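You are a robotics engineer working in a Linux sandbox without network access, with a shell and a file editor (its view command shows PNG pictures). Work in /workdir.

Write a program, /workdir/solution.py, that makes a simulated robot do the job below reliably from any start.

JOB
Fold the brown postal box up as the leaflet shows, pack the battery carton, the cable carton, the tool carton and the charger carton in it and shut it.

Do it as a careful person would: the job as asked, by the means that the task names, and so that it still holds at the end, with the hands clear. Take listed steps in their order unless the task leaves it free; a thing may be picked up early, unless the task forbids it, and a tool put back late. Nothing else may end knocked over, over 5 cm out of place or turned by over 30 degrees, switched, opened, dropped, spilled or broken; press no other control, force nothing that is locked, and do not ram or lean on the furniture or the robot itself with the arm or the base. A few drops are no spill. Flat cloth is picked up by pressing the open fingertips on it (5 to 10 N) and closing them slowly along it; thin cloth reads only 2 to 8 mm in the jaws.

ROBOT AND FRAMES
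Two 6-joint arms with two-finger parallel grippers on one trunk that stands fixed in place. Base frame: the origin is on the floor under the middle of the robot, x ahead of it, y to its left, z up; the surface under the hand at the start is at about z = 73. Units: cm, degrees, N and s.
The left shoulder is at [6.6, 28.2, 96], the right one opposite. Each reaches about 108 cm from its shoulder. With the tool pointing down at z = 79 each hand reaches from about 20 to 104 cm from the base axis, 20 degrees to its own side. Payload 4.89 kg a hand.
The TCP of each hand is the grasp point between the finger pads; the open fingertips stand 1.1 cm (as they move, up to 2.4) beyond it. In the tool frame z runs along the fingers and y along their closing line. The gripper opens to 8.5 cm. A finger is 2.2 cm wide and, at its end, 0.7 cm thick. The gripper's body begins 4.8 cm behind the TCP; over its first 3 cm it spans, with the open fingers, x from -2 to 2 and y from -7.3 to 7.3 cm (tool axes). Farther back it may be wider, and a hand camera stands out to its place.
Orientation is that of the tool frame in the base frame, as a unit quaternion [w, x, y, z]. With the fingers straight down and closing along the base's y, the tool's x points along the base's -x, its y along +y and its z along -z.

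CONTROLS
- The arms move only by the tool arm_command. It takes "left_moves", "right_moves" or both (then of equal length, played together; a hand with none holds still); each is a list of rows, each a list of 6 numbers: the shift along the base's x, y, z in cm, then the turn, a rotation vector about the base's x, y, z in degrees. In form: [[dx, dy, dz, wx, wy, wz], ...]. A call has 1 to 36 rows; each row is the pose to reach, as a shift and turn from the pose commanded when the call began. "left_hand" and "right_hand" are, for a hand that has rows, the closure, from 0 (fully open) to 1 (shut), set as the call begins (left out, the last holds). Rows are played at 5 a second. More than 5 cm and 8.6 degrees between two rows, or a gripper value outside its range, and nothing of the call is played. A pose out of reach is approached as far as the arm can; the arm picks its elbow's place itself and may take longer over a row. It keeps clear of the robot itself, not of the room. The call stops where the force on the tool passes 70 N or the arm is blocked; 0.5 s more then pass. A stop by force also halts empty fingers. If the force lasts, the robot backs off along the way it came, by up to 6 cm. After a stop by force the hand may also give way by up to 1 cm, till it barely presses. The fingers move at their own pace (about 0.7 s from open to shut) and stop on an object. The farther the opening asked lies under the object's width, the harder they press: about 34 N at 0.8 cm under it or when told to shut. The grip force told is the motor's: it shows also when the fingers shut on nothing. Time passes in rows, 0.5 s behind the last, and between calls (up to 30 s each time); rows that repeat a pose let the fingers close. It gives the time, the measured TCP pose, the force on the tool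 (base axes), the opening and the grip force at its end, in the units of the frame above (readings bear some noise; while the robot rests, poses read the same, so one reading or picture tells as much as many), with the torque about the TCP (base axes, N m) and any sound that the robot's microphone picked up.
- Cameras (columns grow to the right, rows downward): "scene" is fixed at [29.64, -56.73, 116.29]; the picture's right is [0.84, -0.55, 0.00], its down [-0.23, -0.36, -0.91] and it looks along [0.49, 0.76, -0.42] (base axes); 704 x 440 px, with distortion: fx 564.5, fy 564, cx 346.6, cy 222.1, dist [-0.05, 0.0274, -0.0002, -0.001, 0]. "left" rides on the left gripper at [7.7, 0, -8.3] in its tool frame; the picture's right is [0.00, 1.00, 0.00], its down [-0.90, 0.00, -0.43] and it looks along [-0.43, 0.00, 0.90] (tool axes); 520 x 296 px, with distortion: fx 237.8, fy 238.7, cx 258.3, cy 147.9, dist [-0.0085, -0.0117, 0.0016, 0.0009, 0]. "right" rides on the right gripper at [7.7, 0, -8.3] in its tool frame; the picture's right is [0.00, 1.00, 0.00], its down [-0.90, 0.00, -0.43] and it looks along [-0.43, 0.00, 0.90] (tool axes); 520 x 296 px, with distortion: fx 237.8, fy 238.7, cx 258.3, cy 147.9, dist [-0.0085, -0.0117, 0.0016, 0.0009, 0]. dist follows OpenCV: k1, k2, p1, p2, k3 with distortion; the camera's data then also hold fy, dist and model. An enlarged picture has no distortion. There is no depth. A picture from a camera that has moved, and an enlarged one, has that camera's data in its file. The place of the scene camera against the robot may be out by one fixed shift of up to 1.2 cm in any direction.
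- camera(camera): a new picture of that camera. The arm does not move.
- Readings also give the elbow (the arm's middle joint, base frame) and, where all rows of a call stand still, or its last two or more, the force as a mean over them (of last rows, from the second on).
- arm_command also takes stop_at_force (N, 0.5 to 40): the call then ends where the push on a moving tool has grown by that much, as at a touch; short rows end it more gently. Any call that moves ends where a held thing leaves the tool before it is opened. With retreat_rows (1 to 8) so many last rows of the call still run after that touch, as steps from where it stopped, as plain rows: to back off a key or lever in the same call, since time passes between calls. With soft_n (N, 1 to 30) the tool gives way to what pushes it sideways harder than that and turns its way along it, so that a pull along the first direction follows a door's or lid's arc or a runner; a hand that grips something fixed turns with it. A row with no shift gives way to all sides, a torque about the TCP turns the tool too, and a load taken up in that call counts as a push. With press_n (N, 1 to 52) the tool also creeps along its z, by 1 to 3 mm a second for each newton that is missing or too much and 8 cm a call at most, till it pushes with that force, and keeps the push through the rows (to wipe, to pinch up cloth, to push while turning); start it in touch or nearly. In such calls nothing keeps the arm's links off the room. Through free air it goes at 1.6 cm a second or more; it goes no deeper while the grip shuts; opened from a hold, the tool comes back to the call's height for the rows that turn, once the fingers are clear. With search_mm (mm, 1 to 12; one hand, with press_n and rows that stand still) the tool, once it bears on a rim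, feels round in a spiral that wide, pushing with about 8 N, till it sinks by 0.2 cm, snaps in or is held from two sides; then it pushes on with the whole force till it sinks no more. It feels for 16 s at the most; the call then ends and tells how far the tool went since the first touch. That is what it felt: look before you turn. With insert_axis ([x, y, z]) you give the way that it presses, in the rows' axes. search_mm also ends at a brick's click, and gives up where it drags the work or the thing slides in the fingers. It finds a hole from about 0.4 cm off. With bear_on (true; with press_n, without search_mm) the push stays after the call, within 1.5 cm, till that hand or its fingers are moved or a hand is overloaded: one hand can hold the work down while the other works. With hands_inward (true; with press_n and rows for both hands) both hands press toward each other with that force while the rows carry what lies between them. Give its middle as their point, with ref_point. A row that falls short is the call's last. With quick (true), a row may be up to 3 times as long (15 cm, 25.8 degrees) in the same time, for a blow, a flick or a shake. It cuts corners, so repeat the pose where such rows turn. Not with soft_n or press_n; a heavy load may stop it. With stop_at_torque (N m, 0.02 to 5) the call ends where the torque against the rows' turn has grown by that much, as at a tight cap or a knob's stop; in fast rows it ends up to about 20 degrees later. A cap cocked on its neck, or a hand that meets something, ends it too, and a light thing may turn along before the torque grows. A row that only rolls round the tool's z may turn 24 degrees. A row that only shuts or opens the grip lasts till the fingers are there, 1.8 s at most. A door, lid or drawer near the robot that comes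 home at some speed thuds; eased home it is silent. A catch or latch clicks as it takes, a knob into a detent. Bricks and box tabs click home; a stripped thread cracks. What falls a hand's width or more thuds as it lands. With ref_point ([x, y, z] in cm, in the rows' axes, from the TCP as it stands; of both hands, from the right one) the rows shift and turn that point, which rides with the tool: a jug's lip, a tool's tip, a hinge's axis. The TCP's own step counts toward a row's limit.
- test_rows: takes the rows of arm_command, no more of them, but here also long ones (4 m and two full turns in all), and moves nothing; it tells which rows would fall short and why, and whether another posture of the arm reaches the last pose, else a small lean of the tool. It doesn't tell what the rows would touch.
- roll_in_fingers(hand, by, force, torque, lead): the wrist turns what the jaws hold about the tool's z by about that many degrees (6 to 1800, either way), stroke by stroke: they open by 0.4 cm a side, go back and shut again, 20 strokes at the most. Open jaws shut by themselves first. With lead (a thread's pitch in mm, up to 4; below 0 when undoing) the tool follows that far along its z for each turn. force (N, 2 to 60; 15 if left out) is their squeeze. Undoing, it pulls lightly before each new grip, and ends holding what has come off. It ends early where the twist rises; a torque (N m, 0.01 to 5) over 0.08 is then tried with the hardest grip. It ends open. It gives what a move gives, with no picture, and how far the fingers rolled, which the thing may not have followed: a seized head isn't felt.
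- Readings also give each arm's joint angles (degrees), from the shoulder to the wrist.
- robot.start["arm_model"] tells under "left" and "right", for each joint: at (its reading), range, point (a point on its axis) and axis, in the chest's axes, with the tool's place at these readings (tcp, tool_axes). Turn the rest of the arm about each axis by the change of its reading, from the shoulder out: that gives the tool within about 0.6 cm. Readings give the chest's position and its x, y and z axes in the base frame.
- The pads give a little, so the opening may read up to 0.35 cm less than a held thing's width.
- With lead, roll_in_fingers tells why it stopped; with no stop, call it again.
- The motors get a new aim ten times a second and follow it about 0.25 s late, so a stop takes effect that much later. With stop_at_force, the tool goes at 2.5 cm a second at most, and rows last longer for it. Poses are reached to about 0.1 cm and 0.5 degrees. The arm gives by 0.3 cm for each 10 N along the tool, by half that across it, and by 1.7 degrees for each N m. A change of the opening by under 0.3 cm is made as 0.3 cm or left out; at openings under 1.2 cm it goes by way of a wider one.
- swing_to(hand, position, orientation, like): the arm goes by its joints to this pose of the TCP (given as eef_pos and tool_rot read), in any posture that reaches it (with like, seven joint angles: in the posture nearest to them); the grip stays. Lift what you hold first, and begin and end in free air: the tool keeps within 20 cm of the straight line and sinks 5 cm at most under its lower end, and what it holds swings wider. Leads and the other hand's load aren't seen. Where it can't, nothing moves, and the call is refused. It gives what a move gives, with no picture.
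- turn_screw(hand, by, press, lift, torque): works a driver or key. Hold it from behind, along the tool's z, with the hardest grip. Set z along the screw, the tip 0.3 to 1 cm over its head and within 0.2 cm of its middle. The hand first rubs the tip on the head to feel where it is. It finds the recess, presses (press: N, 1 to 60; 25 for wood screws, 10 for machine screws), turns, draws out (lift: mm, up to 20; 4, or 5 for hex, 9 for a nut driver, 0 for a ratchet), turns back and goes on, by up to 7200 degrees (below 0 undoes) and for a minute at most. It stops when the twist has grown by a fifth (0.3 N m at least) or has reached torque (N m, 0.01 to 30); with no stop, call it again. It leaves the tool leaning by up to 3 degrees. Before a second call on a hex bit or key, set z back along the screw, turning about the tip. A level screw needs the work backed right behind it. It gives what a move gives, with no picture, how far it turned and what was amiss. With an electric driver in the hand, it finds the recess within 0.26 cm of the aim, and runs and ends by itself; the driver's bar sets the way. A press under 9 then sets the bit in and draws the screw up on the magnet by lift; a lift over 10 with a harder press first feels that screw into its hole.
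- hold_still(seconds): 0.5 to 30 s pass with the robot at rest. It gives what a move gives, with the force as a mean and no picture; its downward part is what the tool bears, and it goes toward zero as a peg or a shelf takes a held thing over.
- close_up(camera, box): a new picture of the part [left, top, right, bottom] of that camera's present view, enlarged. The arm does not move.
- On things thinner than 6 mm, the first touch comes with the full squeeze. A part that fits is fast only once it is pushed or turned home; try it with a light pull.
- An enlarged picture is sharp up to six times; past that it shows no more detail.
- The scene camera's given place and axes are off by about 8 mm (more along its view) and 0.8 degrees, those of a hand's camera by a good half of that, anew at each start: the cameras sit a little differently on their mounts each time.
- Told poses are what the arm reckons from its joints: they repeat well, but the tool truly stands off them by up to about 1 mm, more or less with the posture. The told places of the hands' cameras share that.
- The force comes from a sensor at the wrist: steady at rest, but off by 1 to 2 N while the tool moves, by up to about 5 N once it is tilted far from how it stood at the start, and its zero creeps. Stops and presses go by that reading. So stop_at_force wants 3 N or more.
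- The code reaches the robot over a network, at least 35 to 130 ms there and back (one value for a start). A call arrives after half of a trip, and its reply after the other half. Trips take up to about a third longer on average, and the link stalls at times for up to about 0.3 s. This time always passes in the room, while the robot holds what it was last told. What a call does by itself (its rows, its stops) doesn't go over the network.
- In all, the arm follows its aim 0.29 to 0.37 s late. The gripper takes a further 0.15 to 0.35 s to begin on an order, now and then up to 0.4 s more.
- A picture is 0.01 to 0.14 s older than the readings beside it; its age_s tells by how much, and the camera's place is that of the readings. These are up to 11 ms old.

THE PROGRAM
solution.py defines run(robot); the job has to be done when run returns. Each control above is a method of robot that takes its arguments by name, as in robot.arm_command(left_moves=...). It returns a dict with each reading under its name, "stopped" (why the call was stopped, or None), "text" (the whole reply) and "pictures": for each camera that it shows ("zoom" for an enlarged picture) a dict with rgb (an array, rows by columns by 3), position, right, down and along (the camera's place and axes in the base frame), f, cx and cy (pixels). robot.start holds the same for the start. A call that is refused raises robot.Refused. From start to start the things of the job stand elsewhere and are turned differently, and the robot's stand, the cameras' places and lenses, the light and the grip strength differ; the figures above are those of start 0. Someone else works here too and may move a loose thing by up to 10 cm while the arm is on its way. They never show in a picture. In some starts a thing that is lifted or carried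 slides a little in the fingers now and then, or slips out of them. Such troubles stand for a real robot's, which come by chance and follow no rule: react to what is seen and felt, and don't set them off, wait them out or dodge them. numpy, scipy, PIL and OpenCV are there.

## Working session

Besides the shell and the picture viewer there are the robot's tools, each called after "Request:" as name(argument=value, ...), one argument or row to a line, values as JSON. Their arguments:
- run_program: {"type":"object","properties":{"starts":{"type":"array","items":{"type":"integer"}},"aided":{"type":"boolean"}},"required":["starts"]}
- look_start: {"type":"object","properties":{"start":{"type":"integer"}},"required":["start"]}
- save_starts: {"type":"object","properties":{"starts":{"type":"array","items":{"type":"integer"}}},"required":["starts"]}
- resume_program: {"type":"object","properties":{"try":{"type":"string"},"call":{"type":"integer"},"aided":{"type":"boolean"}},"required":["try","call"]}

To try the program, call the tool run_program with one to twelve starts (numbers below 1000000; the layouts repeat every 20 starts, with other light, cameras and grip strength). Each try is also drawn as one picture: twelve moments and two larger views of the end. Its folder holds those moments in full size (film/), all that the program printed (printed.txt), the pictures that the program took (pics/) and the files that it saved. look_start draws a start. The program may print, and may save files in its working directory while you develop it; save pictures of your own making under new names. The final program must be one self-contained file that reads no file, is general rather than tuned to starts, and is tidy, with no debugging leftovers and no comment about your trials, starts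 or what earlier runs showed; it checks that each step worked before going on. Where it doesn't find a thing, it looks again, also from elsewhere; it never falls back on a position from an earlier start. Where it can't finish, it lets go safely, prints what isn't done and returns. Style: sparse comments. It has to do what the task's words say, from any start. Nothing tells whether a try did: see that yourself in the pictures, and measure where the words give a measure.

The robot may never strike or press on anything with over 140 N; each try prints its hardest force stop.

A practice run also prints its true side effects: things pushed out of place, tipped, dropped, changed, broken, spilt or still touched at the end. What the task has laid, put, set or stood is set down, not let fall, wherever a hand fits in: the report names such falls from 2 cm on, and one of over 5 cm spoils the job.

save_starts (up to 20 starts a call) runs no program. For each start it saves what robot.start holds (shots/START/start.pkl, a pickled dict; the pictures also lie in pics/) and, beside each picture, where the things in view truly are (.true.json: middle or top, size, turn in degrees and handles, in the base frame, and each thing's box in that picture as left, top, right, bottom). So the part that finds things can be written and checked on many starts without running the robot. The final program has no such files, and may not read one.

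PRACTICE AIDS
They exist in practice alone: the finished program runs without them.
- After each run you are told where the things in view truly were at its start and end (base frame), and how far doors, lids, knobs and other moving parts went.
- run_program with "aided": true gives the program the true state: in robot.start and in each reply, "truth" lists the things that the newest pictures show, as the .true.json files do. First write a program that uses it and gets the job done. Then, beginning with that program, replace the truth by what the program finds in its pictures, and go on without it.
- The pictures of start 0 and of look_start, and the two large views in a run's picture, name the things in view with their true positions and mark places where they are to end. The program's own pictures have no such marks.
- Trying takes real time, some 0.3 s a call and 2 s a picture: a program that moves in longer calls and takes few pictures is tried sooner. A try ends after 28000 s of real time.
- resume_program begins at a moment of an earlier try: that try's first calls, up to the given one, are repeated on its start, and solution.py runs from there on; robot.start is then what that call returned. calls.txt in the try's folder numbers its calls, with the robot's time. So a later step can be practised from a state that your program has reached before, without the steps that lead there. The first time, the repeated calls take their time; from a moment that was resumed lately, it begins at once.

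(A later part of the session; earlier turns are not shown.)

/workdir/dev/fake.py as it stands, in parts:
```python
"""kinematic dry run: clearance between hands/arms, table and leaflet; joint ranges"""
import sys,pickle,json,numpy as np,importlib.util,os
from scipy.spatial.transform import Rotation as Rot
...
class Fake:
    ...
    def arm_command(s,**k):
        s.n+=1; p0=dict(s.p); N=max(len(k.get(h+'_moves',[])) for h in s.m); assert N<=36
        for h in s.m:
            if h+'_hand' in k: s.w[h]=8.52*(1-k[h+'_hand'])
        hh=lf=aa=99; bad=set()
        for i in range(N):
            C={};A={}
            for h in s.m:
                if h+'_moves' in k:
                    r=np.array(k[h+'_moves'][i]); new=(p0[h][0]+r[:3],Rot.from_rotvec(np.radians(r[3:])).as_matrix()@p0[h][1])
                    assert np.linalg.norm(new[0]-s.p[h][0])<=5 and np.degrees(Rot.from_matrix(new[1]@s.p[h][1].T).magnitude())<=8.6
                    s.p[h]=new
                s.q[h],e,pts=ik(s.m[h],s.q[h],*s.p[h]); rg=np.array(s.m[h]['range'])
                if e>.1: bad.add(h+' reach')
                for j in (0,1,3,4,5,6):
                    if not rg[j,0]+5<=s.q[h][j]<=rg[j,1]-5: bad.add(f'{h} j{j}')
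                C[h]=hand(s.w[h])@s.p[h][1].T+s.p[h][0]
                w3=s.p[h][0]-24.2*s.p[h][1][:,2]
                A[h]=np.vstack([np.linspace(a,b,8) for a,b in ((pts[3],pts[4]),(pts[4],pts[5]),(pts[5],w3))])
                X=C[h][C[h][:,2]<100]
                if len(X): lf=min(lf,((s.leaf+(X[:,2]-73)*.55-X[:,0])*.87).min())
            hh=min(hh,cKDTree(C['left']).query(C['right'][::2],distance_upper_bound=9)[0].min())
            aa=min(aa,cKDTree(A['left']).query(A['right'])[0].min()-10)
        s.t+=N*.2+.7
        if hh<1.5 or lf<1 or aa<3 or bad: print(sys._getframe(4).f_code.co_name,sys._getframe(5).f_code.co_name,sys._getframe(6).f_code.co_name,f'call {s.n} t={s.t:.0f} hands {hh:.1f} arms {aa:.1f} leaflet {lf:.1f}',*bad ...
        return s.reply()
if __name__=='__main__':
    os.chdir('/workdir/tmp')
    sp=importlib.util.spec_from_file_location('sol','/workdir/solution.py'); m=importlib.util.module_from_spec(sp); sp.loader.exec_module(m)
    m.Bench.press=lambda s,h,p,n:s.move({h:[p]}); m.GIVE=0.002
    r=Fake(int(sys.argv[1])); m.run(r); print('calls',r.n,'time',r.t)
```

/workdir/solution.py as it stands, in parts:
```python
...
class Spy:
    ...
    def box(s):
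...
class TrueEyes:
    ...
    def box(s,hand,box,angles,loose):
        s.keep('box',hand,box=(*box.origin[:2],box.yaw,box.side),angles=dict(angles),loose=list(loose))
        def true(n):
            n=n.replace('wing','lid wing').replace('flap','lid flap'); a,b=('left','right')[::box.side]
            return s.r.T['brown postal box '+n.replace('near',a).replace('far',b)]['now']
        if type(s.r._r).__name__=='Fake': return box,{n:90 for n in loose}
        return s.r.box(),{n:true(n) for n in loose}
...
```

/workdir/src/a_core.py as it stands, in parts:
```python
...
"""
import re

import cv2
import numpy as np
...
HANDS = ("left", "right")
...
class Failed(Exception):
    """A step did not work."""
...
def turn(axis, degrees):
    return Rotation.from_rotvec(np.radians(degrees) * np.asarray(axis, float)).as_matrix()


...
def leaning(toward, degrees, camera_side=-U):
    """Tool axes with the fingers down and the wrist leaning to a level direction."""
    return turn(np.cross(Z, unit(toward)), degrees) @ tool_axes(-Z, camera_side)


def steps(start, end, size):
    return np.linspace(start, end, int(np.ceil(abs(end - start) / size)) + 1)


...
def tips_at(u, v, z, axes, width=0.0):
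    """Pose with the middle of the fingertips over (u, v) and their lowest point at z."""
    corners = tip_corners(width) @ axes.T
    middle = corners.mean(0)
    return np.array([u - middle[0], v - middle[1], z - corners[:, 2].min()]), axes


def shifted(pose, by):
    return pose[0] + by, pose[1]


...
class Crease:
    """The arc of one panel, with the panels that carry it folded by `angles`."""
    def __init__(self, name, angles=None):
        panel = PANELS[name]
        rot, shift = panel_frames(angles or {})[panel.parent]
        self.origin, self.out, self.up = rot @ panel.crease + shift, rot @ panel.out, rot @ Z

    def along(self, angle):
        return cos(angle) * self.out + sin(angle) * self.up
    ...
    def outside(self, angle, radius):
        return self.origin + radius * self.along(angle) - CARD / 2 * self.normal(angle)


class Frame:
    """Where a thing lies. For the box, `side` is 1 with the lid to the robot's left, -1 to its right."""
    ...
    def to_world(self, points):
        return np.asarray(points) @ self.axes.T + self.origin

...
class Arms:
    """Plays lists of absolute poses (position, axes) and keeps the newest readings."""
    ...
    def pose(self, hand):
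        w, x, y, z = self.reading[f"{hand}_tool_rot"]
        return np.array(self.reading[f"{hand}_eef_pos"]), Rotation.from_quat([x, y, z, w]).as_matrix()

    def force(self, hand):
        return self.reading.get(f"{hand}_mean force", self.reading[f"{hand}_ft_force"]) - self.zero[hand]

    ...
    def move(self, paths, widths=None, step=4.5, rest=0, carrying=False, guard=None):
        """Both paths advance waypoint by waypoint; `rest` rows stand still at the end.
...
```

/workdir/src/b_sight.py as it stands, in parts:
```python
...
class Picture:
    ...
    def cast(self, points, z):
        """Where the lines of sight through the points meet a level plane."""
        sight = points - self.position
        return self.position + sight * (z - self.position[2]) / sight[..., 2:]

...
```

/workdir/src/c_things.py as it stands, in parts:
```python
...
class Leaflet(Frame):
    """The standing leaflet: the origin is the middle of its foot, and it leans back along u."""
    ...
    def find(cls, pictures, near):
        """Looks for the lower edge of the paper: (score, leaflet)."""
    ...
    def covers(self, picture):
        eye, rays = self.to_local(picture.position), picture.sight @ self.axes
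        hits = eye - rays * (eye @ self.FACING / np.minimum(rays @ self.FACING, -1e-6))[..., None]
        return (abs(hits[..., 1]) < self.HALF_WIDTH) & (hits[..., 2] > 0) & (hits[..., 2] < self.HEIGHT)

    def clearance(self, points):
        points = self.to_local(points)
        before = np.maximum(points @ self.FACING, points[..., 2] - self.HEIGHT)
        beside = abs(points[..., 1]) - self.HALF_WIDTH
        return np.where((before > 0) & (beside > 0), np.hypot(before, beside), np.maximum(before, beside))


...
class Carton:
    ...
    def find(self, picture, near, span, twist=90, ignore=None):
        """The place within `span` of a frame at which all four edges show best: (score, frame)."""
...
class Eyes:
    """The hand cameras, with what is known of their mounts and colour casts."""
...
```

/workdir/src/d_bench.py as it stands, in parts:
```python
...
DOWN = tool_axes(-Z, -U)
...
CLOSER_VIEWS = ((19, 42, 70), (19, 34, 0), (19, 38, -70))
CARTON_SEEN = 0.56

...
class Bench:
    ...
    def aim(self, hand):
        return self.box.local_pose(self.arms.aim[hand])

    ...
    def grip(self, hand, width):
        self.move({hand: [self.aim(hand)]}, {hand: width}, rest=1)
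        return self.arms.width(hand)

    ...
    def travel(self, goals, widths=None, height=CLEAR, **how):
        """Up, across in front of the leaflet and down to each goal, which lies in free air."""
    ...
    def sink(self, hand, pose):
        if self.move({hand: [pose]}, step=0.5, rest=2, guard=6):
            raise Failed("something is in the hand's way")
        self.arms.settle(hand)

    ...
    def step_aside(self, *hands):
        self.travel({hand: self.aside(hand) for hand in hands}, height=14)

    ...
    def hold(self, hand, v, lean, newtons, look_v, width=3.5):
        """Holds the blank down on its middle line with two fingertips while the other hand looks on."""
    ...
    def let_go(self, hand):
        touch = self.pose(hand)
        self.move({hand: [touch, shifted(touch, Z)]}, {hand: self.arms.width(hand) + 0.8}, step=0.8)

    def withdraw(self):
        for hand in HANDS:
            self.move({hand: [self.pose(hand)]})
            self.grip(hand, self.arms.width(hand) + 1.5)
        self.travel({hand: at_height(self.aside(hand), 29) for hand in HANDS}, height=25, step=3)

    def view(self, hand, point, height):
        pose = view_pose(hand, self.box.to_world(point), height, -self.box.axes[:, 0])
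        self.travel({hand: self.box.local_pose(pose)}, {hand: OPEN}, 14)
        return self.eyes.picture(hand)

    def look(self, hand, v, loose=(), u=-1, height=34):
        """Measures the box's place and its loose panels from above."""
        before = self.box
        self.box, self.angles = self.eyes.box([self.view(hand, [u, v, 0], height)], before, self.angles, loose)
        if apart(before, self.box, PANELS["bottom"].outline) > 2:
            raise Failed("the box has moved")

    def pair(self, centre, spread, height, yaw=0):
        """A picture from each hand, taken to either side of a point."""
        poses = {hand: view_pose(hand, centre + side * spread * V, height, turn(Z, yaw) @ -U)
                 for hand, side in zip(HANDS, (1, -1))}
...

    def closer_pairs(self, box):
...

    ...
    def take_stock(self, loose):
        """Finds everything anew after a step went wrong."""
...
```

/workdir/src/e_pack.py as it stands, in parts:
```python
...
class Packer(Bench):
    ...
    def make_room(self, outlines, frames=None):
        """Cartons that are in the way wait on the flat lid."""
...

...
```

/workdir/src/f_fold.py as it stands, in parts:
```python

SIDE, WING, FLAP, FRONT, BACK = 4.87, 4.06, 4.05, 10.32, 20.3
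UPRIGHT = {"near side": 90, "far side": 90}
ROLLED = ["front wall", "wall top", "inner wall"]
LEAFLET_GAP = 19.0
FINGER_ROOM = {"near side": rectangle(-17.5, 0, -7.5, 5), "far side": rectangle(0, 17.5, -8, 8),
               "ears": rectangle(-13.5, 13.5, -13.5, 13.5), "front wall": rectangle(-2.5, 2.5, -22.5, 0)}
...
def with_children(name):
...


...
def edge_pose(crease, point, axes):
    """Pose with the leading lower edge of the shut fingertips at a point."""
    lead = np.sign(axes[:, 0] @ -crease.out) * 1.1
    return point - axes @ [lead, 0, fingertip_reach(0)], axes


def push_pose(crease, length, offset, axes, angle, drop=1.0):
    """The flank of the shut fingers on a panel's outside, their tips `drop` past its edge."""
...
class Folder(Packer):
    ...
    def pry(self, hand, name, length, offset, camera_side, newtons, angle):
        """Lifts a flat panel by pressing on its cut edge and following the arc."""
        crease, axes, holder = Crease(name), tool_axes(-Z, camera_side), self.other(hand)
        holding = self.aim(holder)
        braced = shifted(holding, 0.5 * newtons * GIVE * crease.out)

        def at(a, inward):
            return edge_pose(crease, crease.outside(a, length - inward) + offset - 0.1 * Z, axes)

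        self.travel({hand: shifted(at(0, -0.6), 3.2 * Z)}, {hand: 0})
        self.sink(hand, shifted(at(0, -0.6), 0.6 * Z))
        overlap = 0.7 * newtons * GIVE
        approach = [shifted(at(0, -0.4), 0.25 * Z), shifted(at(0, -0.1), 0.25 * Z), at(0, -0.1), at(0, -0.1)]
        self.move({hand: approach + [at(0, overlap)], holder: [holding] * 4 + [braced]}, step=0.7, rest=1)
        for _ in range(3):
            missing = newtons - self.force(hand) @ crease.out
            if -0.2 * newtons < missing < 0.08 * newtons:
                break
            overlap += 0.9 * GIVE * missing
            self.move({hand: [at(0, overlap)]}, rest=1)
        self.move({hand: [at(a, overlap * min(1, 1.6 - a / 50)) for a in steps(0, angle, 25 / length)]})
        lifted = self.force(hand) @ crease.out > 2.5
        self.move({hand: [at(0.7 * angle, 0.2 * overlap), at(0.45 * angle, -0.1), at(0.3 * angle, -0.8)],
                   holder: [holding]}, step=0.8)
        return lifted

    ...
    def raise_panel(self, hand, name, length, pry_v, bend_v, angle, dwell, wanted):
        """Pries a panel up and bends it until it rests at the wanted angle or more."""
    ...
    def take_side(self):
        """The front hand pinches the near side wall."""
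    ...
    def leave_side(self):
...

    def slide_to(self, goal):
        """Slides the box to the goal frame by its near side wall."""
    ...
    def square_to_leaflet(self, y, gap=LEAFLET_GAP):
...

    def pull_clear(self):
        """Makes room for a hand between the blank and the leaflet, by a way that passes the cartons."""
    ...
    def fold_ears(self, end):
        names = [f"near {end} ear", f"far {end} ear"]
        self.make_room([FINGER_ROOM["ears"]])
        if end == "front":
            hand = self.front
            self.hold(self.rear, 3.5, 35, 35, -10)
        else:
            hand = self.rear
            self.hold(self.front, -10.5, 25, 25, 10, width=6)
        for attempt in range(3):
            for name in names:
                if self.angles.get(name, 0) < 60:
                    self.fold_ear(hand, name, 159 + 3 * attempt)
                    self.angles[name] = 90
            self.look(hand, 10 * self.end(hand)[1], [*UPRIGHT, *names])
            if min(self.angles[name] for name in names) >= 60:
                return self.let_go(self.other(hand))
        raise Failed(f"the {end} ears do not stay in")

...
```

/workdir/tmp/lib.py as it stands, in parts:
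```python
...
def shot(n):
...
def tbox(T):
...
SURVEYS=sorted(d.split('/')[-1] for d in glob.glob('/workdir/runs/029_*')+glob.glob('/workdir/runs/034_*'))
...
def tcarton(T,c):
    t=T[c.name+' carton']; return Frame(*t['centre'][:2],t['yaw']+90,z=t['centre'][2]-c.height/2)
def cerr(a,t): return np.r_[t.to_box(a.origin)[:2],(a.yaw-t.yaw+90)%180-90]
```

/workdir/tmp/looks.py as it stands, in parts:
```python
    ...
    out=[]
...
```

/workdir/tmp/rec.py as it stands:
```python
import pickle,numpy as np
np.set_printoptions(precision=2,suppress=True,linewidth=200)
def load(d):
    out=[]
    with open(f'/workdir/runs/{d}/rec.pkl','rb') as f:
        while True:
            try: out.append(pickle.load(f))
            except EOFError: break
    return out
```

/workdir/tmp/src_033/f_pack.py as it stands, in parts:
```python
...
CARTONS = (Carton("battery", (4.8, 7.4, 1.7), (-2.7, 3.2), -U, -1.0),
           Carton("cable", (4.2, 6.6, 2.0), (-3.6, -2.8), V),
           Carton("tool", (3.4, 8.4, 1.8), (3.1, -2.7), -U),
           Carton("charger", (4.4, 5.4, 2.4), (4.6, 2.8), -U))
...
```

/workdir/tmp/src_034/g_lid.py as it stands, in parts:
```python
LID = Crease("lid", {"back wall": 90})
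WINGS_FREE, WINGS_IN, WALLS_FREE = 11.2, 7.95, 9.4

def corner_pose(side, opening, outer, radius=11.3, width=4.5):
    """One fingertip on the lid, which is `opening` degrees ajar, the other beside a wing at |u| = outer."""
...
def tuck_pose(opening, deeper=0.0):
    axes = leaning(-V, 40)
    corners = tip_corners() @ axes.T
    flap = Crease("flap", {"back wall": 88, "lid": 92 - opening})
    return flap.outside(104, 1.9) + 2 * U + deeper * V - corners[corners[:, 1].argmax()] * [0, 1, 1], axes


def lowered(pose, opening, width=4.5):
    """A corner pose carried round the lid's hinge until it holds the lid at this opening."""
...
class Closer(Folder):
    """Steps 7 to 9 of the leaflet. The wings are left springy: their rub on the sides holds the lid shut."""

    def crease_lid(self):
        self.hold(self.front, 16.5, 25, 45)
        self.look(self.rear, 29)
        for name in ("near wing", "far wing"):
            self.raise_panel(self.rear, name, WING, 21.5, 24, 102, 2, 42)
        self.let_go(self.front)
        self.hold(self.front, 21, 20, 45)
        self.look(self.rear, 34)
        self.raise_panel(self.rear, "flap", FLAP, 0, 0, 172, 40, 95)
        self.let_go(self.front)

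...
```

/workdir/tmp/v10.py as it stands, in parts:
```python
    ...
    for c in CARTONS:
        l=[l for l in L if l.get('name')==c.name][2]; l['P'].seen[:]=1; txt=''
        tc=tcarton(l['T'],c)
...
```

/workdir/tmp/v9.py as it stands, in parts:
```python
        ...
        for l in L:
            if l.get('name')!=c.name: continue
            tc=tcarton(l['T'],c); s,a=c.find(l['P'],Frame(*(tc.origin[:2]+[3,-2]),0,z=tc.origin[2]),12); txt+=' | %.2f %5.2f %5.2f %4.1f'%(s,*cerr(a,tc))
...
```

```bash
cd /workdir && python3 - <<'E'
s=open('src/a_core.py').read()
s=s.replace("rot @ panel.out, rot @ Z\n","rot @ panel.out, rot @ Z\n        self.inward = -panel.out\n")
open('src/a_core.py','w').write(s)
s=open('src/f_fold.py').read()
s=s.replace("np.sign(axes[:, 0] @ -crease.out)","np.sign(axes[:, 0] @ crease.inward)")
s=s.replace("steps(0, angle, 25 / length)]})\n        lifted = self.force(hand) @ crease.out > 2.5","steps(0, angle, 25 / length)]}, rest=2)\n        lifted = self.force(hand) @ crease.out > 0.14 * newtons")
s=s.replace('''        self.make_room([FINGER_ROOM["ears"]])
''','''        if self.leaflet.clearance(self.box.to_world(FINGER_ROOM["ears"])).min() < 2:
            self.pull_clear()
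        self.make_room([FINGER_ROOM["ears"]])
''')
open('src/f_fold.py','w').write(s)
s=open('src/g_lid.py').read()
s=s.replace("flap.outside(104, 1.9)","flap.outside(106, 1.9)")
s=s.replace('''WINGS_FREE, WINGS_IN''','''WINGS = ["near wing", "far wing"]
HINGED = ["back wall", "lid"]
WINGS_FREE, WINGS_IN''',1)
s=s[:s.index("    def crease_lid")]+'''    def opening(self):
        return 180 - sum(self.angles.get(name, 0) for name in HINGED)

    def centre_box(self):
        """Brings the box within easy reach of both hands."""
        gap = np.clip(self.leaflet.origin[0] - 66, LEAFLET_GAP, LEAFLET_GAP + 3.5)
        self.slide_to(self.square_to_leaflet(-12 * self.box.side, gap))

    def crease_wings(self):
        self.centre_box()
        self.hold(self.front, 16.5, 25, 45, 29)
        for name in WINGS:
            self.raise_panel(self.rear, name, WING, 21.5, 24, 102, 2, 42)
        self.let_go(self.front)

    def crease_flap(self):
        self.hold(self.front, 21, 20, 45, 34)
        self.raise_panel(self.rear, "flap", FLAP, 0, 0, 162, 25, 75)
        self.let_go(self.front)

    def lift_lid(self):
        """Lifts the flat lid by its flap, so that a finger gets behind it."""
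        hand, hinge = self.rear, Crease("back wall").origin
        pinch = tips_at(0, 28.1, 2.0, leaning(-V, 7))

        def at(a):
            return hinge + turn(U, a) @ (pinch[0] - hinge + a / 150 * V), turn(U, a) @ pinch[1]

        self.travel({hand: shifted(pinch, -3 * pinch[1][:, 2])}, {hand: 3.0})
        self.sink(hand, pinch)
        if not 0.12 < self.grip(hand, 0) < 0.7:
            raise Failed("the flap is not between the fingers")
        self.move({hand: [at(a) for a in steps(0, 46, 5)]}, rest=10)
        self.move({hand: [at(a) for a in steps(46, 18, 5)]})
        self.grip(hand, 3)
        self.move({hand: [shifted(at(18), -3.5 * at(18)[1][:, 2])]})

    def raise_back(self):
        """The rear hand pushes the back wall up and the lid over, and stays there."""
        hand, axes = self.rear, leaning(V, 20, V)
        self.take_side()
        if self.opening() > 165:
            self.lift_lid()
        bent = max(self.angles.get("lid", 0), 0)
        arc = [push_pose(Crease("lid", {"back wall": min(a - bent, 90)}), LID_LENGTH, -4 * U, axes, max(a - 90, bent), 2.0)
               for a in steps(max(168 - self.opening(), 8), 127.5, 7)]
        self.travel({hand: shifted(arc[0], 2 * V)}, {hand: 0})
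        self.move({hand: arc}, step=2.5, rest=10)
        self.leave_side()
        self.angles.update({"back wall": 90, "lid": 36})
        self.move({self.front: [tips_at(-3, -14, 14, DOWN)]})
        self.look(self.front, -17, ["lid"], height=28)
        if abs(self.opening() - 54) > 12:
            raise Failed("the lid did not come over")

    def wings_in(self):
        """Each hand takes a corner of the lid, squeezes its wing in and brings the lid down."""
        near, far = self.rear, self.front

        def both(stages, step, guard=None):
            return self.move({hand: [corner_pose(side, *stage) for stage in stages]
                              for hand, side in ((near, -1), (far, 1))}, step=step, guard=guard)

        ready = {hand: corner_pose(side, 63, WINGS_FREE, 12.6) for hand, side in ((near, -1), (far, 1))}
        self.move({far: [tips_at(2, -13, 18, ready[far][1]), tips_at(8, -8, 21, ready[far][1])]}, {far: 4.5})
        self.travel({far: shifted(ready[far], 3.5 * V + Z)}, height=23)
        self.move({far: [ready[far]]}, step=1.2)
        self.move({near: [shifted(self.aim(near), 3.5 * V)]}, step=1.2)
        self.move({near: [shifted(ready[near], 4 * V)]}, {near: 4.5})
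        self.move({near: [ready[near]]}, step=1.2)
        both([(59, WINGS_FREE, 12.2), (58, WINGS_IN)], 0.4)
        if both([(opening, WINGS_IN) for opening in steps(54, 24, 5)], 0.5, guard=15):
            raise Failed("a wing catches on the box")
        both([(24, WALLS_FREE)], 0.4)
        self.move({far: [shifted(self.aim(far), -5 * self.aim(far)[1][:, 2])]})
        self.angles.update({"lid": 65, **dict.fromkeys(WINGS, 88)})
        self.look(far, -16, ["lid"], height=26)

    def tuck_flap(self):
        """One hand lowers the lid while the other steers the flap behind the front wall and pushes it home."""
        near, far = self.rear, self.front
        corner, top = corner_pose(-1, 24, WALLS_FREE), tips_at(2, -5.5, 5.1, leaning(-V, 30))
        self.travel({far: tuck_pose(22, -2.5)}, {far: 0}, 15)
        self.move({near: [lowered(corner, 22)]}, step=0.4)
        self.move({near: [lowered(corner, a) for a in (22, 17)], far: [tuck_pose(a) for a in (22, 17)]}, step=0.4)
        for deeper in (0, 0.25, 0.5):
            clear = [shifted(tuck_pose(12.5), 2 * Z - 2 * V), shifted(top, 5 * Z - 4 * V), shifted(top, 4.5 * Z)]
            self.move({near: [lowered(corner, a) for a in (17, 13, 11)],
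                       far: [tuck_pose(a, deeper) for a in (17, 13, 12.5)]}, step=0.4, guard=14)
            self.move({far: clear})
            if not self.move({far: [top]}, step=0.4, guard=10) or self.pose(far)[0][2] < top[0][2] + 0.4:
                break
            self.move({near: [lowered(corner, 17)], far: clear[::-1] + [tuck_pose(17, -2)]})
        else:
            raise Failed("the flap does not go in")
        self.move({near: [shifted(self.aim(near), 5 * Z)]}, step=1)
        self.step_aside(near)
        self.move({far: [top]}, rest=20)
        self.move({far: [shifted(top, 5 * Z)]}, step=0.8)

    def shut(self):
        if self.opening() > 26:
            self.centre_box()
            self.raise_back()
            self.wings_in()
        else:
            self.travel({self.rear: corner_pose(-1, 26, WALLS_FREE)}, {self.rear: 4.5}, 18)
        self.tuck_flap()
        self.angles.update(dict.fromkeys([*HINGED, "flap"], 90))
        pictures = [self.view(self.front, [-1, -14, 0], 30), self.view(self.rear, [-1, 14, 0], 28)]
        self.box, self.angles = self.eyes.box(pictures, self.box, self.angles, [*HINGED, *WINGS, "flap"])
        if self.opening() > 6 or min(self.angles[name] for name in [*HINGED, *WINGS, "flap"]) < 70:
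            raise Failed("the lid does not stay shut")


def run(robot):
    job = Closer(robot)
    plan = [("find the box", job.survey, ()),
            ("raise the sides", job.raise_sides, with_children("near side") + with_children("far side")),
            ("fold the front ears in", lambda: job.fold_ears("front"), ["near front ear", "far front ear"]),
            ("fold the back ears in", lambda: job.fold_ears("back"), ["near back ear", "far back ear"]),
            ("roll the front wall over", job.roll_front, ROLLED),
            ("pack the cartons", job.pack, ()),
            ("crease the lid's wings", job.crease_wings, WINGS),
            ("crease the lid's flap", job.crease_flap, ["flap"]),
            ("shut the lid", job.shut, [*HINGED, *WINGS])]
    for number, (name, step, loose) in enumerate(plan):
        if not job.attempt(name, step, loose):
            print("Not done:", ", ".join(name for name, _, _ in plan[number:]))
            return
    print("The box is folded, packed and shut.")
'''
open('src/g_lid.py','w').write(s)
s=open('src/f_fold.py').read()
s=s.replace("SIDE, WING, FLAP, FRONT, BACK = 4.87, 4.06, 4.05, 10.32, 20.3","SIDE, WING, FLAP, FRONT, LID_LENGTH = 4.87, 4.06, 4.05, 10.32, 15.4")
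open('src/f_fold.py','w').write(s)
s=open('src/d_bench.py').read()
s+='''
    def attempt(self, name, step, loose):
        """Does a step; when it goes wrong, lets go, looks and begins it again. `loose` are the panels it moves."""
        for number in range(4):
            try:
                if number and self.leaflet:
                    self.take_stock(loose)
                step()
                return True
            except (Failed, self.arms.robot.Refused) as trouble:
                print(f"Could not {name}: {trouble}")
                with suppress(Failed, self.arms.robot.Refused):
                    self.withdraw()
        return False
'''
open('src/d_bench.py','w').write(s)
s=open('src/a_core.py').read().replace("import re\n","import re\nfrom contextlib import suppress\n")
open('src/a_core.py','w').write(s)
E
cat > dev/spy.py <<'E'


import builtins, pickle, sys, time
LOG=open("log.txt","w",buffering=1)
def dbg(*a): builtins.print(*a,file=LOG)
def print(*a): dbg('PRINT',*a); builtins.print(*a)
np.set_printoptions(precision=2,suppress=True,linewidth=200)
SH={'left side':'Ls','right side':'Rs','left front ear':'LFe','right front ear':'RFe','left back ear':'LBe','right back ear':'RBe','front wall':'F','wall top':'T','inner wall':'I','back wall':'B','lid':'Lid','left lid wing':'Lw','right lid wing':'Rw','lid flap':'Fl'}
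def where():
    f=sys._getframe(2); out=[]
    while f and f.f_code.co_name not in ('attempt','run','main'):
        if f.f_code.co_name not in ('move','<lambda>','<listcomp>','<genexpr>','f','w'): out.append(f.f_code.co_name)
        f=f.f_back
    return '.'.join(out[:3][::-1])
class Spy:
    def __init__(s,robot):
        s._r=robot; s.start=robot.start; s.Refused=robot.Refused; s.n=0; s.T={}; s.last=robot.start; s.note(robot.start); s.prev={}; s.sounds=[]; s.pos={}
        global SPY; SPY=s; pickle.dump(robot.start,open('start.pkl','wb'))
    def note(s,r):
        t=r.get('truth',[]); t=t.get('things',[]) if isinstance(t,dict) else t
        for x in t: s.T[x['name']]=x; x['n']=s.n
    def __getattr__(s,name):
        def f(**kw):
            r=getattr(s._r,name)(**kw); s.n+=1; s.note(r)
            if 'left_eef_pos' in r: s.last=r
            with open('rec.pkl','ab') as fh: pickle.dump((s.n,name,kw,{k:v for k,v in r.items() if k!='pictures'}),fh)
            if name=='arm_command':
                s.sounds+=[l[:120] for l in r['text'].split('\n') if not l.startswith(('left_','right_','chest','clock','stops so'))]; s.state(where())
            if name=='camera':
                J=JOB; fr=lambda b:(*b.origin[:2],b.yaw,b.side,b.origin[2])
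                with open('looks.pkl','ab') as fh: pickle.dump(dict(kind=where(),hand=kw['camera'],reply=r,n=s.n,T=dict(s.T),box=fr(J.box),angles=dict(J.angles),mounts=J.eyes.mounts,greys=J.eyes.greys,leaflet=J.leaflet and fr(J.leaflet),places={c.name:fr(p) for c,p in J.places.items()},aim=dict(J.arms.aim),zero=dict(J.arms.zero),clicks=J.arms.clicks),fh)
            return r
        return f
    def state(s,tag=''):
        b=s.T.get('brown postal box')
        a={v:round(s.T['brown postal box '+k]['now']) for k,v in SH.items() if 'brown postal box '+k in s.T}
        ch=' '.join(f'{k}={v}' for k,v in a.items() if abs(v-s.prev.get(k,0))>0)
        s.prev.update({k:v for k,v in a.items() if abs(v-s.prev.get(k,0))>0})
        for k,t in s.T.items():
            if k.endswith(('carton','leaflet')) or k=='brown postal box':
                p=np.r_[t['centre'],t['yaw']/10,t.get('tilt',0)/10]
                if abs(p-s.pos.get(k,p+1)).max()>.15: ch+=' %s[%.1f %.1f %.1f %.0f%s]'%(k[:4],*t['centre'],t['yaw'],' tilt%d'%t['tilt'] if t.get('tilt') else ''); s.pos[k]=p
        L=s.last
        dbg(f"#{s.n} t={L['clock']:.0f} {tag}:",ch,*[h[0].upper()+'(%.0f %.0f %.0f|%.1f)'%(*L[h+'_ft_force'],L[h+'_grip_width']) for h in HANDS],*s.sounds); s.sounds=[]
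def wrap(cls,name,after):
    g=getattr(cls,name)
    def w(self,*a,**k):
        r=g(self,*a,**k); after(self,r,*a); return r
    setattr(cls,name,w)
def _job(self,r,*a):
    global JOB; JOB=self
def _fit(self,r,P,b0,ang,loose=(),*a):
    b,ang,share=r; t=SPY.T.get('brown postal box')
    dbg('  FIT',where(),'%.2f [%.1f %.1f %.1f]'%(share,*b.origin[:2],b.yaw),'err %s'%(b.origin-t['centre'])[:2] if t else '',' '.join(''.join(x[0] for x in n.split())+'=%.0f'%ang[n] for n in loose))
def _find(self,r,*a):
    t=SPY.T.get(self.name); dbg('  FIND',where(),self.name[:4],'%.2f'%r[0],r[1].origin,'%.0f'%r[1].yaw,'err %s'%(r[1].origin+[0,0,self.height/2]-t['centre']) if t else '')
wrap(Bench,'__init__',_job); wrap(BoxModel,'fit',_fit); wrap(Carton,'find',_find)
_run=run
def run(robot):
    try: globals().get('main',_run)(Spy(robot))
    except Exception:
        import traceback; dbg('CRASH',traceback.format_exc()[-900:])
E
cat > build.sh <<'E'
#!/bin/bash
# build.sh final | spy [extra files]
cd /workdir; if [ "$1" = final ]; then cat src/[a-y]*.py > solution.py; else shift; cat src/[a-y]*.py dev/spy.py "$@" > solution.py; fi; python3 -m pyflakes solution.py 2>/dev/null; python3 -m py_compile solution.py
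E
sed -i 's/to_box/to_local/g' tmp/lib.py tmp/v*.py; sed -i "s/T\[c.name+' carton'\]/T[c.name]/" tmp/lib.py; sed -i "s/!=c.name/!=c.name[:-7]/; s/==c.name/==c.name[:-7]/" tmp/v9.py tmp/v10.py; ./build.sh final; wc solution.py; cd tmp; python3 v9.py | cut -c1-130 | tail -22
```

```text
 1345  7610 64628 solution.py
start2 cabl  | 0.86  0.02  0.06 -0.7 | 0.87  0.02 -0.02  0.6 | 0.86  0.20 -0.16 -1.0 | 0.87  0.14 -0.08 -1.0
start2 tool  | 0.84 -0.01  0.02 -0.1 | 0.84  0.15  0.10 -0.1 | 0.84 -0.00 -0.02 -1.0 | 0.74  0.00  0.06 -1.0
start2 char  | 0.77 -0.02 -0.05 -0.1 | 0.78  0.00 -0.10 -0.5 | 0.80  0.00  0.02  0.4 | 0.89 -0.08  0.02  0.4
start5 batt  | 0.85 -0.05 -0.06  0.3 | 0.85 -0.03  0.00  0.3 | 0.86  0.00  0.02  0.0 | 0.87 -0.08 -0.04  1.0
start5 cabl  | 0.86  0.00 -0.03 -0.6 | 0.87 -0.08 -0.03 -0.6 | 0.84  0.12 -0.08  0.0 | 0.85 -0.10  0.00  0.0
start5 tool  | 0.85  0.01 -0.10 -0.3 | 0.85  0.17 -0.02 -0.3 | 0.83 -0.08  0.12  1.4 | 0.77 -0.00  0.12  0.0
start5 char  | 0.71 -0.03 -0.08 -0.7 | 0.74  0.11 -0.09 -0.7 | 0.74 -0.08 -0.06  0.0 | 0.88  0.00  0.02  0.0
start0 batt  | 0.84 -0.10 -0.09 -0.6 | 0.86 -0.18 -0.17 -0.6 | 0.85 -0.30 -0.06  1.4 | 0.85 -0.22  0.02  0.0
start0 cabl  | 0.82  0.03  0.12 -0.3 | 0.85  0.19  0.12 -0.3 | 0.87  0.10  0.16  0.4 | 0.87 -0.12 -0.01  0.3
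start0 tool  | 0.84 -0.10  0.12  0.3 | 0.85 -0.18  0.12  0.3 | 0.84 -0.14  0.10  0.0 | 0.84  0.00  0.18  0.0
start0 char  | 0.69  0.04  0.18 -1.1 | 0.76 -0.02  0.00  0.3 | 0.64 -0.08  0.10  1.4 | 0.75 -0.37  0.16 -3.6
battery carton 40 [0.72 0.81 0.85 0.01 0.11 0.26 0.09 0.64 1.28]
[[ 0.13  1.28 78.09 34.    1.  ]]
cable carton 40 [0.52 0.81 0.85 0.05 0.13 0.61 0.09 0.59 1.64]
[[ 0.71  1.8   1.64 26.    1.  ]
 [ 0.53  0.11  1.09 28.    6.  ]
 [ 0.19  0.57  1.55 34.    1.  ]
 [ 0.22  1.28  3.82 36.    1.  ]]
tool carton 40 [0.7  0.78 0.82 0.04 0.13 0.34 0.09 0.36 1.64]
[]
charger carton 41 [0.6  0.71 0.78 0.05 0.16 0.28 0.09 0.64 1.  ]
[]
```

```bash
cd /workdir/tmp && cat > v7.py <<'E'
from lib import *
c=CARTONS[3]
for d in SURVEYS:
    L,b=ready(d); s,f=Leaflet.find([l['P'] for l in L[:8]],b.to_world([0,7,0])+20*U); txt=f'{d[4:]} {s:.2f} |'
    tc=tcarton(L[7]['T'],c)
    for l in L[:8]:
        P=l['P']; m=P.cast(P.position+P.axes[:,2],73); s,a=c.find(P,Frame(*m[:2],0),36,ignore=f.covers(P)); e=cerr(a,tc)
        txt+=f' {s:.2f}'+('*' if np.hypot(*e[:2])<1 and abs(e[2])<10 else '?' if np.hypot(*e[:2])<4 else ' ')
    print(txt)
E
python3 v7.py
```

```text
start0 0.88 | 0.29  0.62* 0.38  0.68* 0.32  0.59? 0.36  0.38 
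start10 0.77 | 0.26  0.66* 0.34  0.48? 0.28  0.72* 0.26  0.68*
start2 0.84 | 0.26  0.74* 0.34  0.40  0.23  0.75* 0.27  0.74*
start5 0.76 | 0.23  0.71* 0.26  0.70* 0.21  0.68* 0.24  0.63*
start21 0.85 | 0.31  0.68* 0.39  0.74* 0.31  0.25  0.44  0.73*
start23 0.82 | 0.35  0.71* 0.32  0.39  0.21  0.72* 0.20  0.68*
start24 0.84 | 0.24  0.76* 0.31  0.75* 0.32  0.29  0.40  0.77*
start26 0.83 | 0.33  0.68* 0.38  0.71* 0.45  0.45* 0.40  0.71*
start27 0.80 | 0.31  0.67* 0.46  0.33  0.27  0.74* 0.37  0.67?
start28 0.81 | 0.11  0.74* 0.26  0.78* 0.37  0.80* 0.31  0.78*
start29 0.85 | 0.38  0.70* 0.30  0.74* 0.34  0.49  0.40  0.74*
start31 0.80 | 0.33  0.77* 0.37  0.76* 0.40  0.52* 0.27  0.77*
start33 0.78 | 0.28  0.71* 0.27  0.77* 0.29  0.79* 0.39  0.76*
start34 0.74 | 0.23  0.62* 0.40  0.67* 0.27  0.67* 0.39  0.39 
start36 0.75 | 0.28  0.57* 0.31  0.39  0.15  0.76* 0.29  0.30?
start37 0.81 | 0.30  0.69* 0.30  0.73* 0.22  0.75* 0.33  0.23 
```

```bash
cd /workdir && python3 - <<'E'
s=open('dev/fake.py').read()
s=s[:s.index("if __name__")]
s=s.replace("print(sys._getframe(4).f_code.co_name,sys._getframe(5).f_code.co_name,sys._getframe(6).f_code.co_name,","print('.'.join([f.name for f in traceback.extract_stack() if f.name not in ('move','<module>','run','attempt','arm_command','<lambda>')][-3:]),")
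s=s.replace("import sys,","import traceback,sys,")
s=s.replace("if len(X): lf=min(lf,((s.leaf+(X[:,2]-73)*.55-X[:,0])*.87).min())","lf=min(lf,LEAF.clearance(C[h]).min(),LEAF.clearance(A[h]).min()-5)")
s+='''if __name__=='__main__':
    os.chdir('/workdir/tmp'); sys.path.insert(0,'.'); import lib as m
    n=int(sys.argv[1]); st,T=m.shot(n); LEAF=None
    for d in m.SURVEYS:
        if int(d[9:])%20==n:
            L,b=m.ready(d); T={**L[7]['T'],**T}; LEAF=m.Leaflet.find([l['P'] for l in L[:8]],b.to_world([0,7,0])+20*m.U)[1]
    b=m.tbox(T); B=m.Closer
    def survey(s):
        s.pair(m.AHEAD.origin,27,55); s.closer_pairs(b); s.box=b; s.rear,s.front=m.HANDS[::b.side]; s.leaflet=LEAF; s.places={c:m.tcarton(T,c) for c in m.CARTONS}; s.arms.clicks=2
    B.survey=survey; m.Eyes.picture=lambda *a:None
    m.Eyes.box=lambda s,P,box,ang,loose:(box,{**ang,**{k:90 for k in loose[:1] if k not in ang}})
    B.spot=lambda *a:True; B.offset_in_hand=lambda *a:np.zeros(3); B.force=lambda s,h:np.zeros(3); B.press=lambda s,h,p,n:s.move({h:[p]}); m.GIVE=0.002
    P=B.pry; B.pry=lambda *a:[P(*a)]
    W=m.Arms.width; m.Arms.width=lambda s,h:W(s,h)+(.3 if W(s,h)<1 else 1.1)
    D=B.deliver; R=B.release
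    def deliver(s,h,c,spot): print('deliver',h,c.name,spot); D(s,h,c,spot)
    def release(s,h,c): R(s,h,c); s.places[c]=m.Frame(*s.places[c].origin[:2],s.box.yaw,z=73.3)
    B.deliver=deliver; B.release=release
    r=Fake(n); m.run(r); print('calls',r.n,'time',r.t)
'''
open('dev/fake.py','w').write(s)
E
(python3 dev/fake.py 0 > tmp/f0.txt 2>&1 &  python3 dev/fake.py 2 > tmp/f2.txt 2>&1; wait); cat tmp/f0.txt tmp/f2.txt
```

```text
raise_side.raise_panel.pry call 43 t=110 hands 1.4 arms 10.2 leaflet 2.9
roll_front call 96 t=284 hands 1.2 arms 11.2 leaflet 14.3
roll_front call 97 t=286 hands 1.4 arms 11.5 leaflet 14.3
deliver left battery carton [-3.6  3.2  0.3]
deliver left cable carton [4.  3.4 0.3]
deliver right tool carton [-3.05 -2.7   0.3 ]
deliver right charger carton [ 4.6 -2.7  0.3]
crease_flap.raise_panel.bend call 215 t=562 hands 1.3 arms 11.5 leaflet 14.3
crease_flap.raise_panel.bend call 216 t=565 hands 1.3 arms 11.5 leaflet 14.3
crease_flap.raise_panel.bend call 217 t=567 hands 1.3 arms 11.5 leaflet 14.3
shut.tuck_flap call 255 t=661 hands 1.4 arms 7.7 leaflet 18.4
shut.tuck_flap call 256 t=663 hands 1.5 arms 7.8 leaflet 18.4
The box is folded, packed and shut.
calls 261 time 679.9000000000007
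raise_side.raise_panel.pry call 43 t=113 hands 1.4 arms 9.4 leaflet 2.9
fold_ears.fold_ear call 75 t=227 hands 99.0 arms 17.5 leaflet 5.0 right j6
fold_ears.fold_ear call 76 t=229 hands 99.0 arms 17.5 leaflet 10.9 right j6
fold_ears.fold_ear call 77 t=232 hands 99.0 arms 17.5 leaflet 10.9 right j6
roll_front call 96 t=286 hands 1.2 arms 11.2 leaflet 14.3
roll_front call 97 t=287 hands 1.4 arms 11.5 leaflet 14.3
deliver left battery carton [-3.6  3.2  0.3]
deliver left cable carton [4.  3.4 0.3]
deliver right tool carton [-3.05 -2.7   0.3 ]
deliver right charger carton [ 4.6 -2.7  0.3]
crease_flap.raise_panel.bend call 215 t=564 hands 1.4 arms 11.5 leaflet 14.3
crease_flap.raise_panel.bend call 216 t=566 hands 1.4 arms 11.5 leaflet 14.3
crease_flap.raise_panel.bend call 217 t=569 hands 1.4 arms 11.5 leaflet 14.3
The box is folded, packed and shut.
calls 261 time 681.5000000000006
```

```bash
cd /workdir && sed -i 's/^CARTON_SEEN = 0.56/CARTON_SEEN = 0.53/' src/d_bench.py && ./build.sh spy && cd tmp && python3 - <<'E'
from rec import *
import pickle
st=pickle.load(open('/workdir/shots/2/start.pkl','rb'))
for h in ('left','right'): print(st['arm_model'][h]['range'])
for d in ('029_start2','029_start10','029_start0'):
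    R=[r for n,_,_,r in load(d) if 'left_eef_pos' in r]
    for h in ('left','right'): q=np.array([r[h+'_joint angles'] for r in R]); print(d,h,q.min(0),q.max(0))
E
```

```text
[[-170.0, 170.0], [-95.0, 112.0], [0.0, 0.0], [2.0, 164.0], [-66.0, 273.0], [-170.0, 170.0], [-175.0, 175.0]]
[[-170.0, 170.0], [-95.0, 112.0], [0.0, 0.0], [2.0, 164.0], [-66.0, 273.0], [-170.0, 170.0], [-175.0, 175.0]]
029_start2 left [ -23.9  -15.3    0.    49.6   58.8   50.  -129.1] [ 31.1  39.8   0.  153.5 179.  104.6 141.4]
029_start2 right [ -4.2  -7.5   0.   49.4  58.6  57.  -96.7] [ 57.7  54.8   0.  141.4 177.8 123.6 172.5]
029_start10 left [  -4.    13.2    0.    22.9   58.7   55.  -111.2] [ 46.2  68.7   0.  121.1 173.  127.3 158.7]
029_start10 right [  -9.2   12.     0.    37.3   58.8   49.3 -121.8] [ 24.4  62.5   0.  121.3 161.5 103.4 148.4]
029_start0 left [ -22.8  -14.7    0.    39.5   58.6   54.4 -123.7] [ 22.7  67.2   0.  140.7 180.6 105.5 146.5]
029_start0 right [  -2.6    6.2    0.    27.5   58.4   55.7 -109.3] [ 34.   71.    0.  145.  172.9 100.6 160.7]
```

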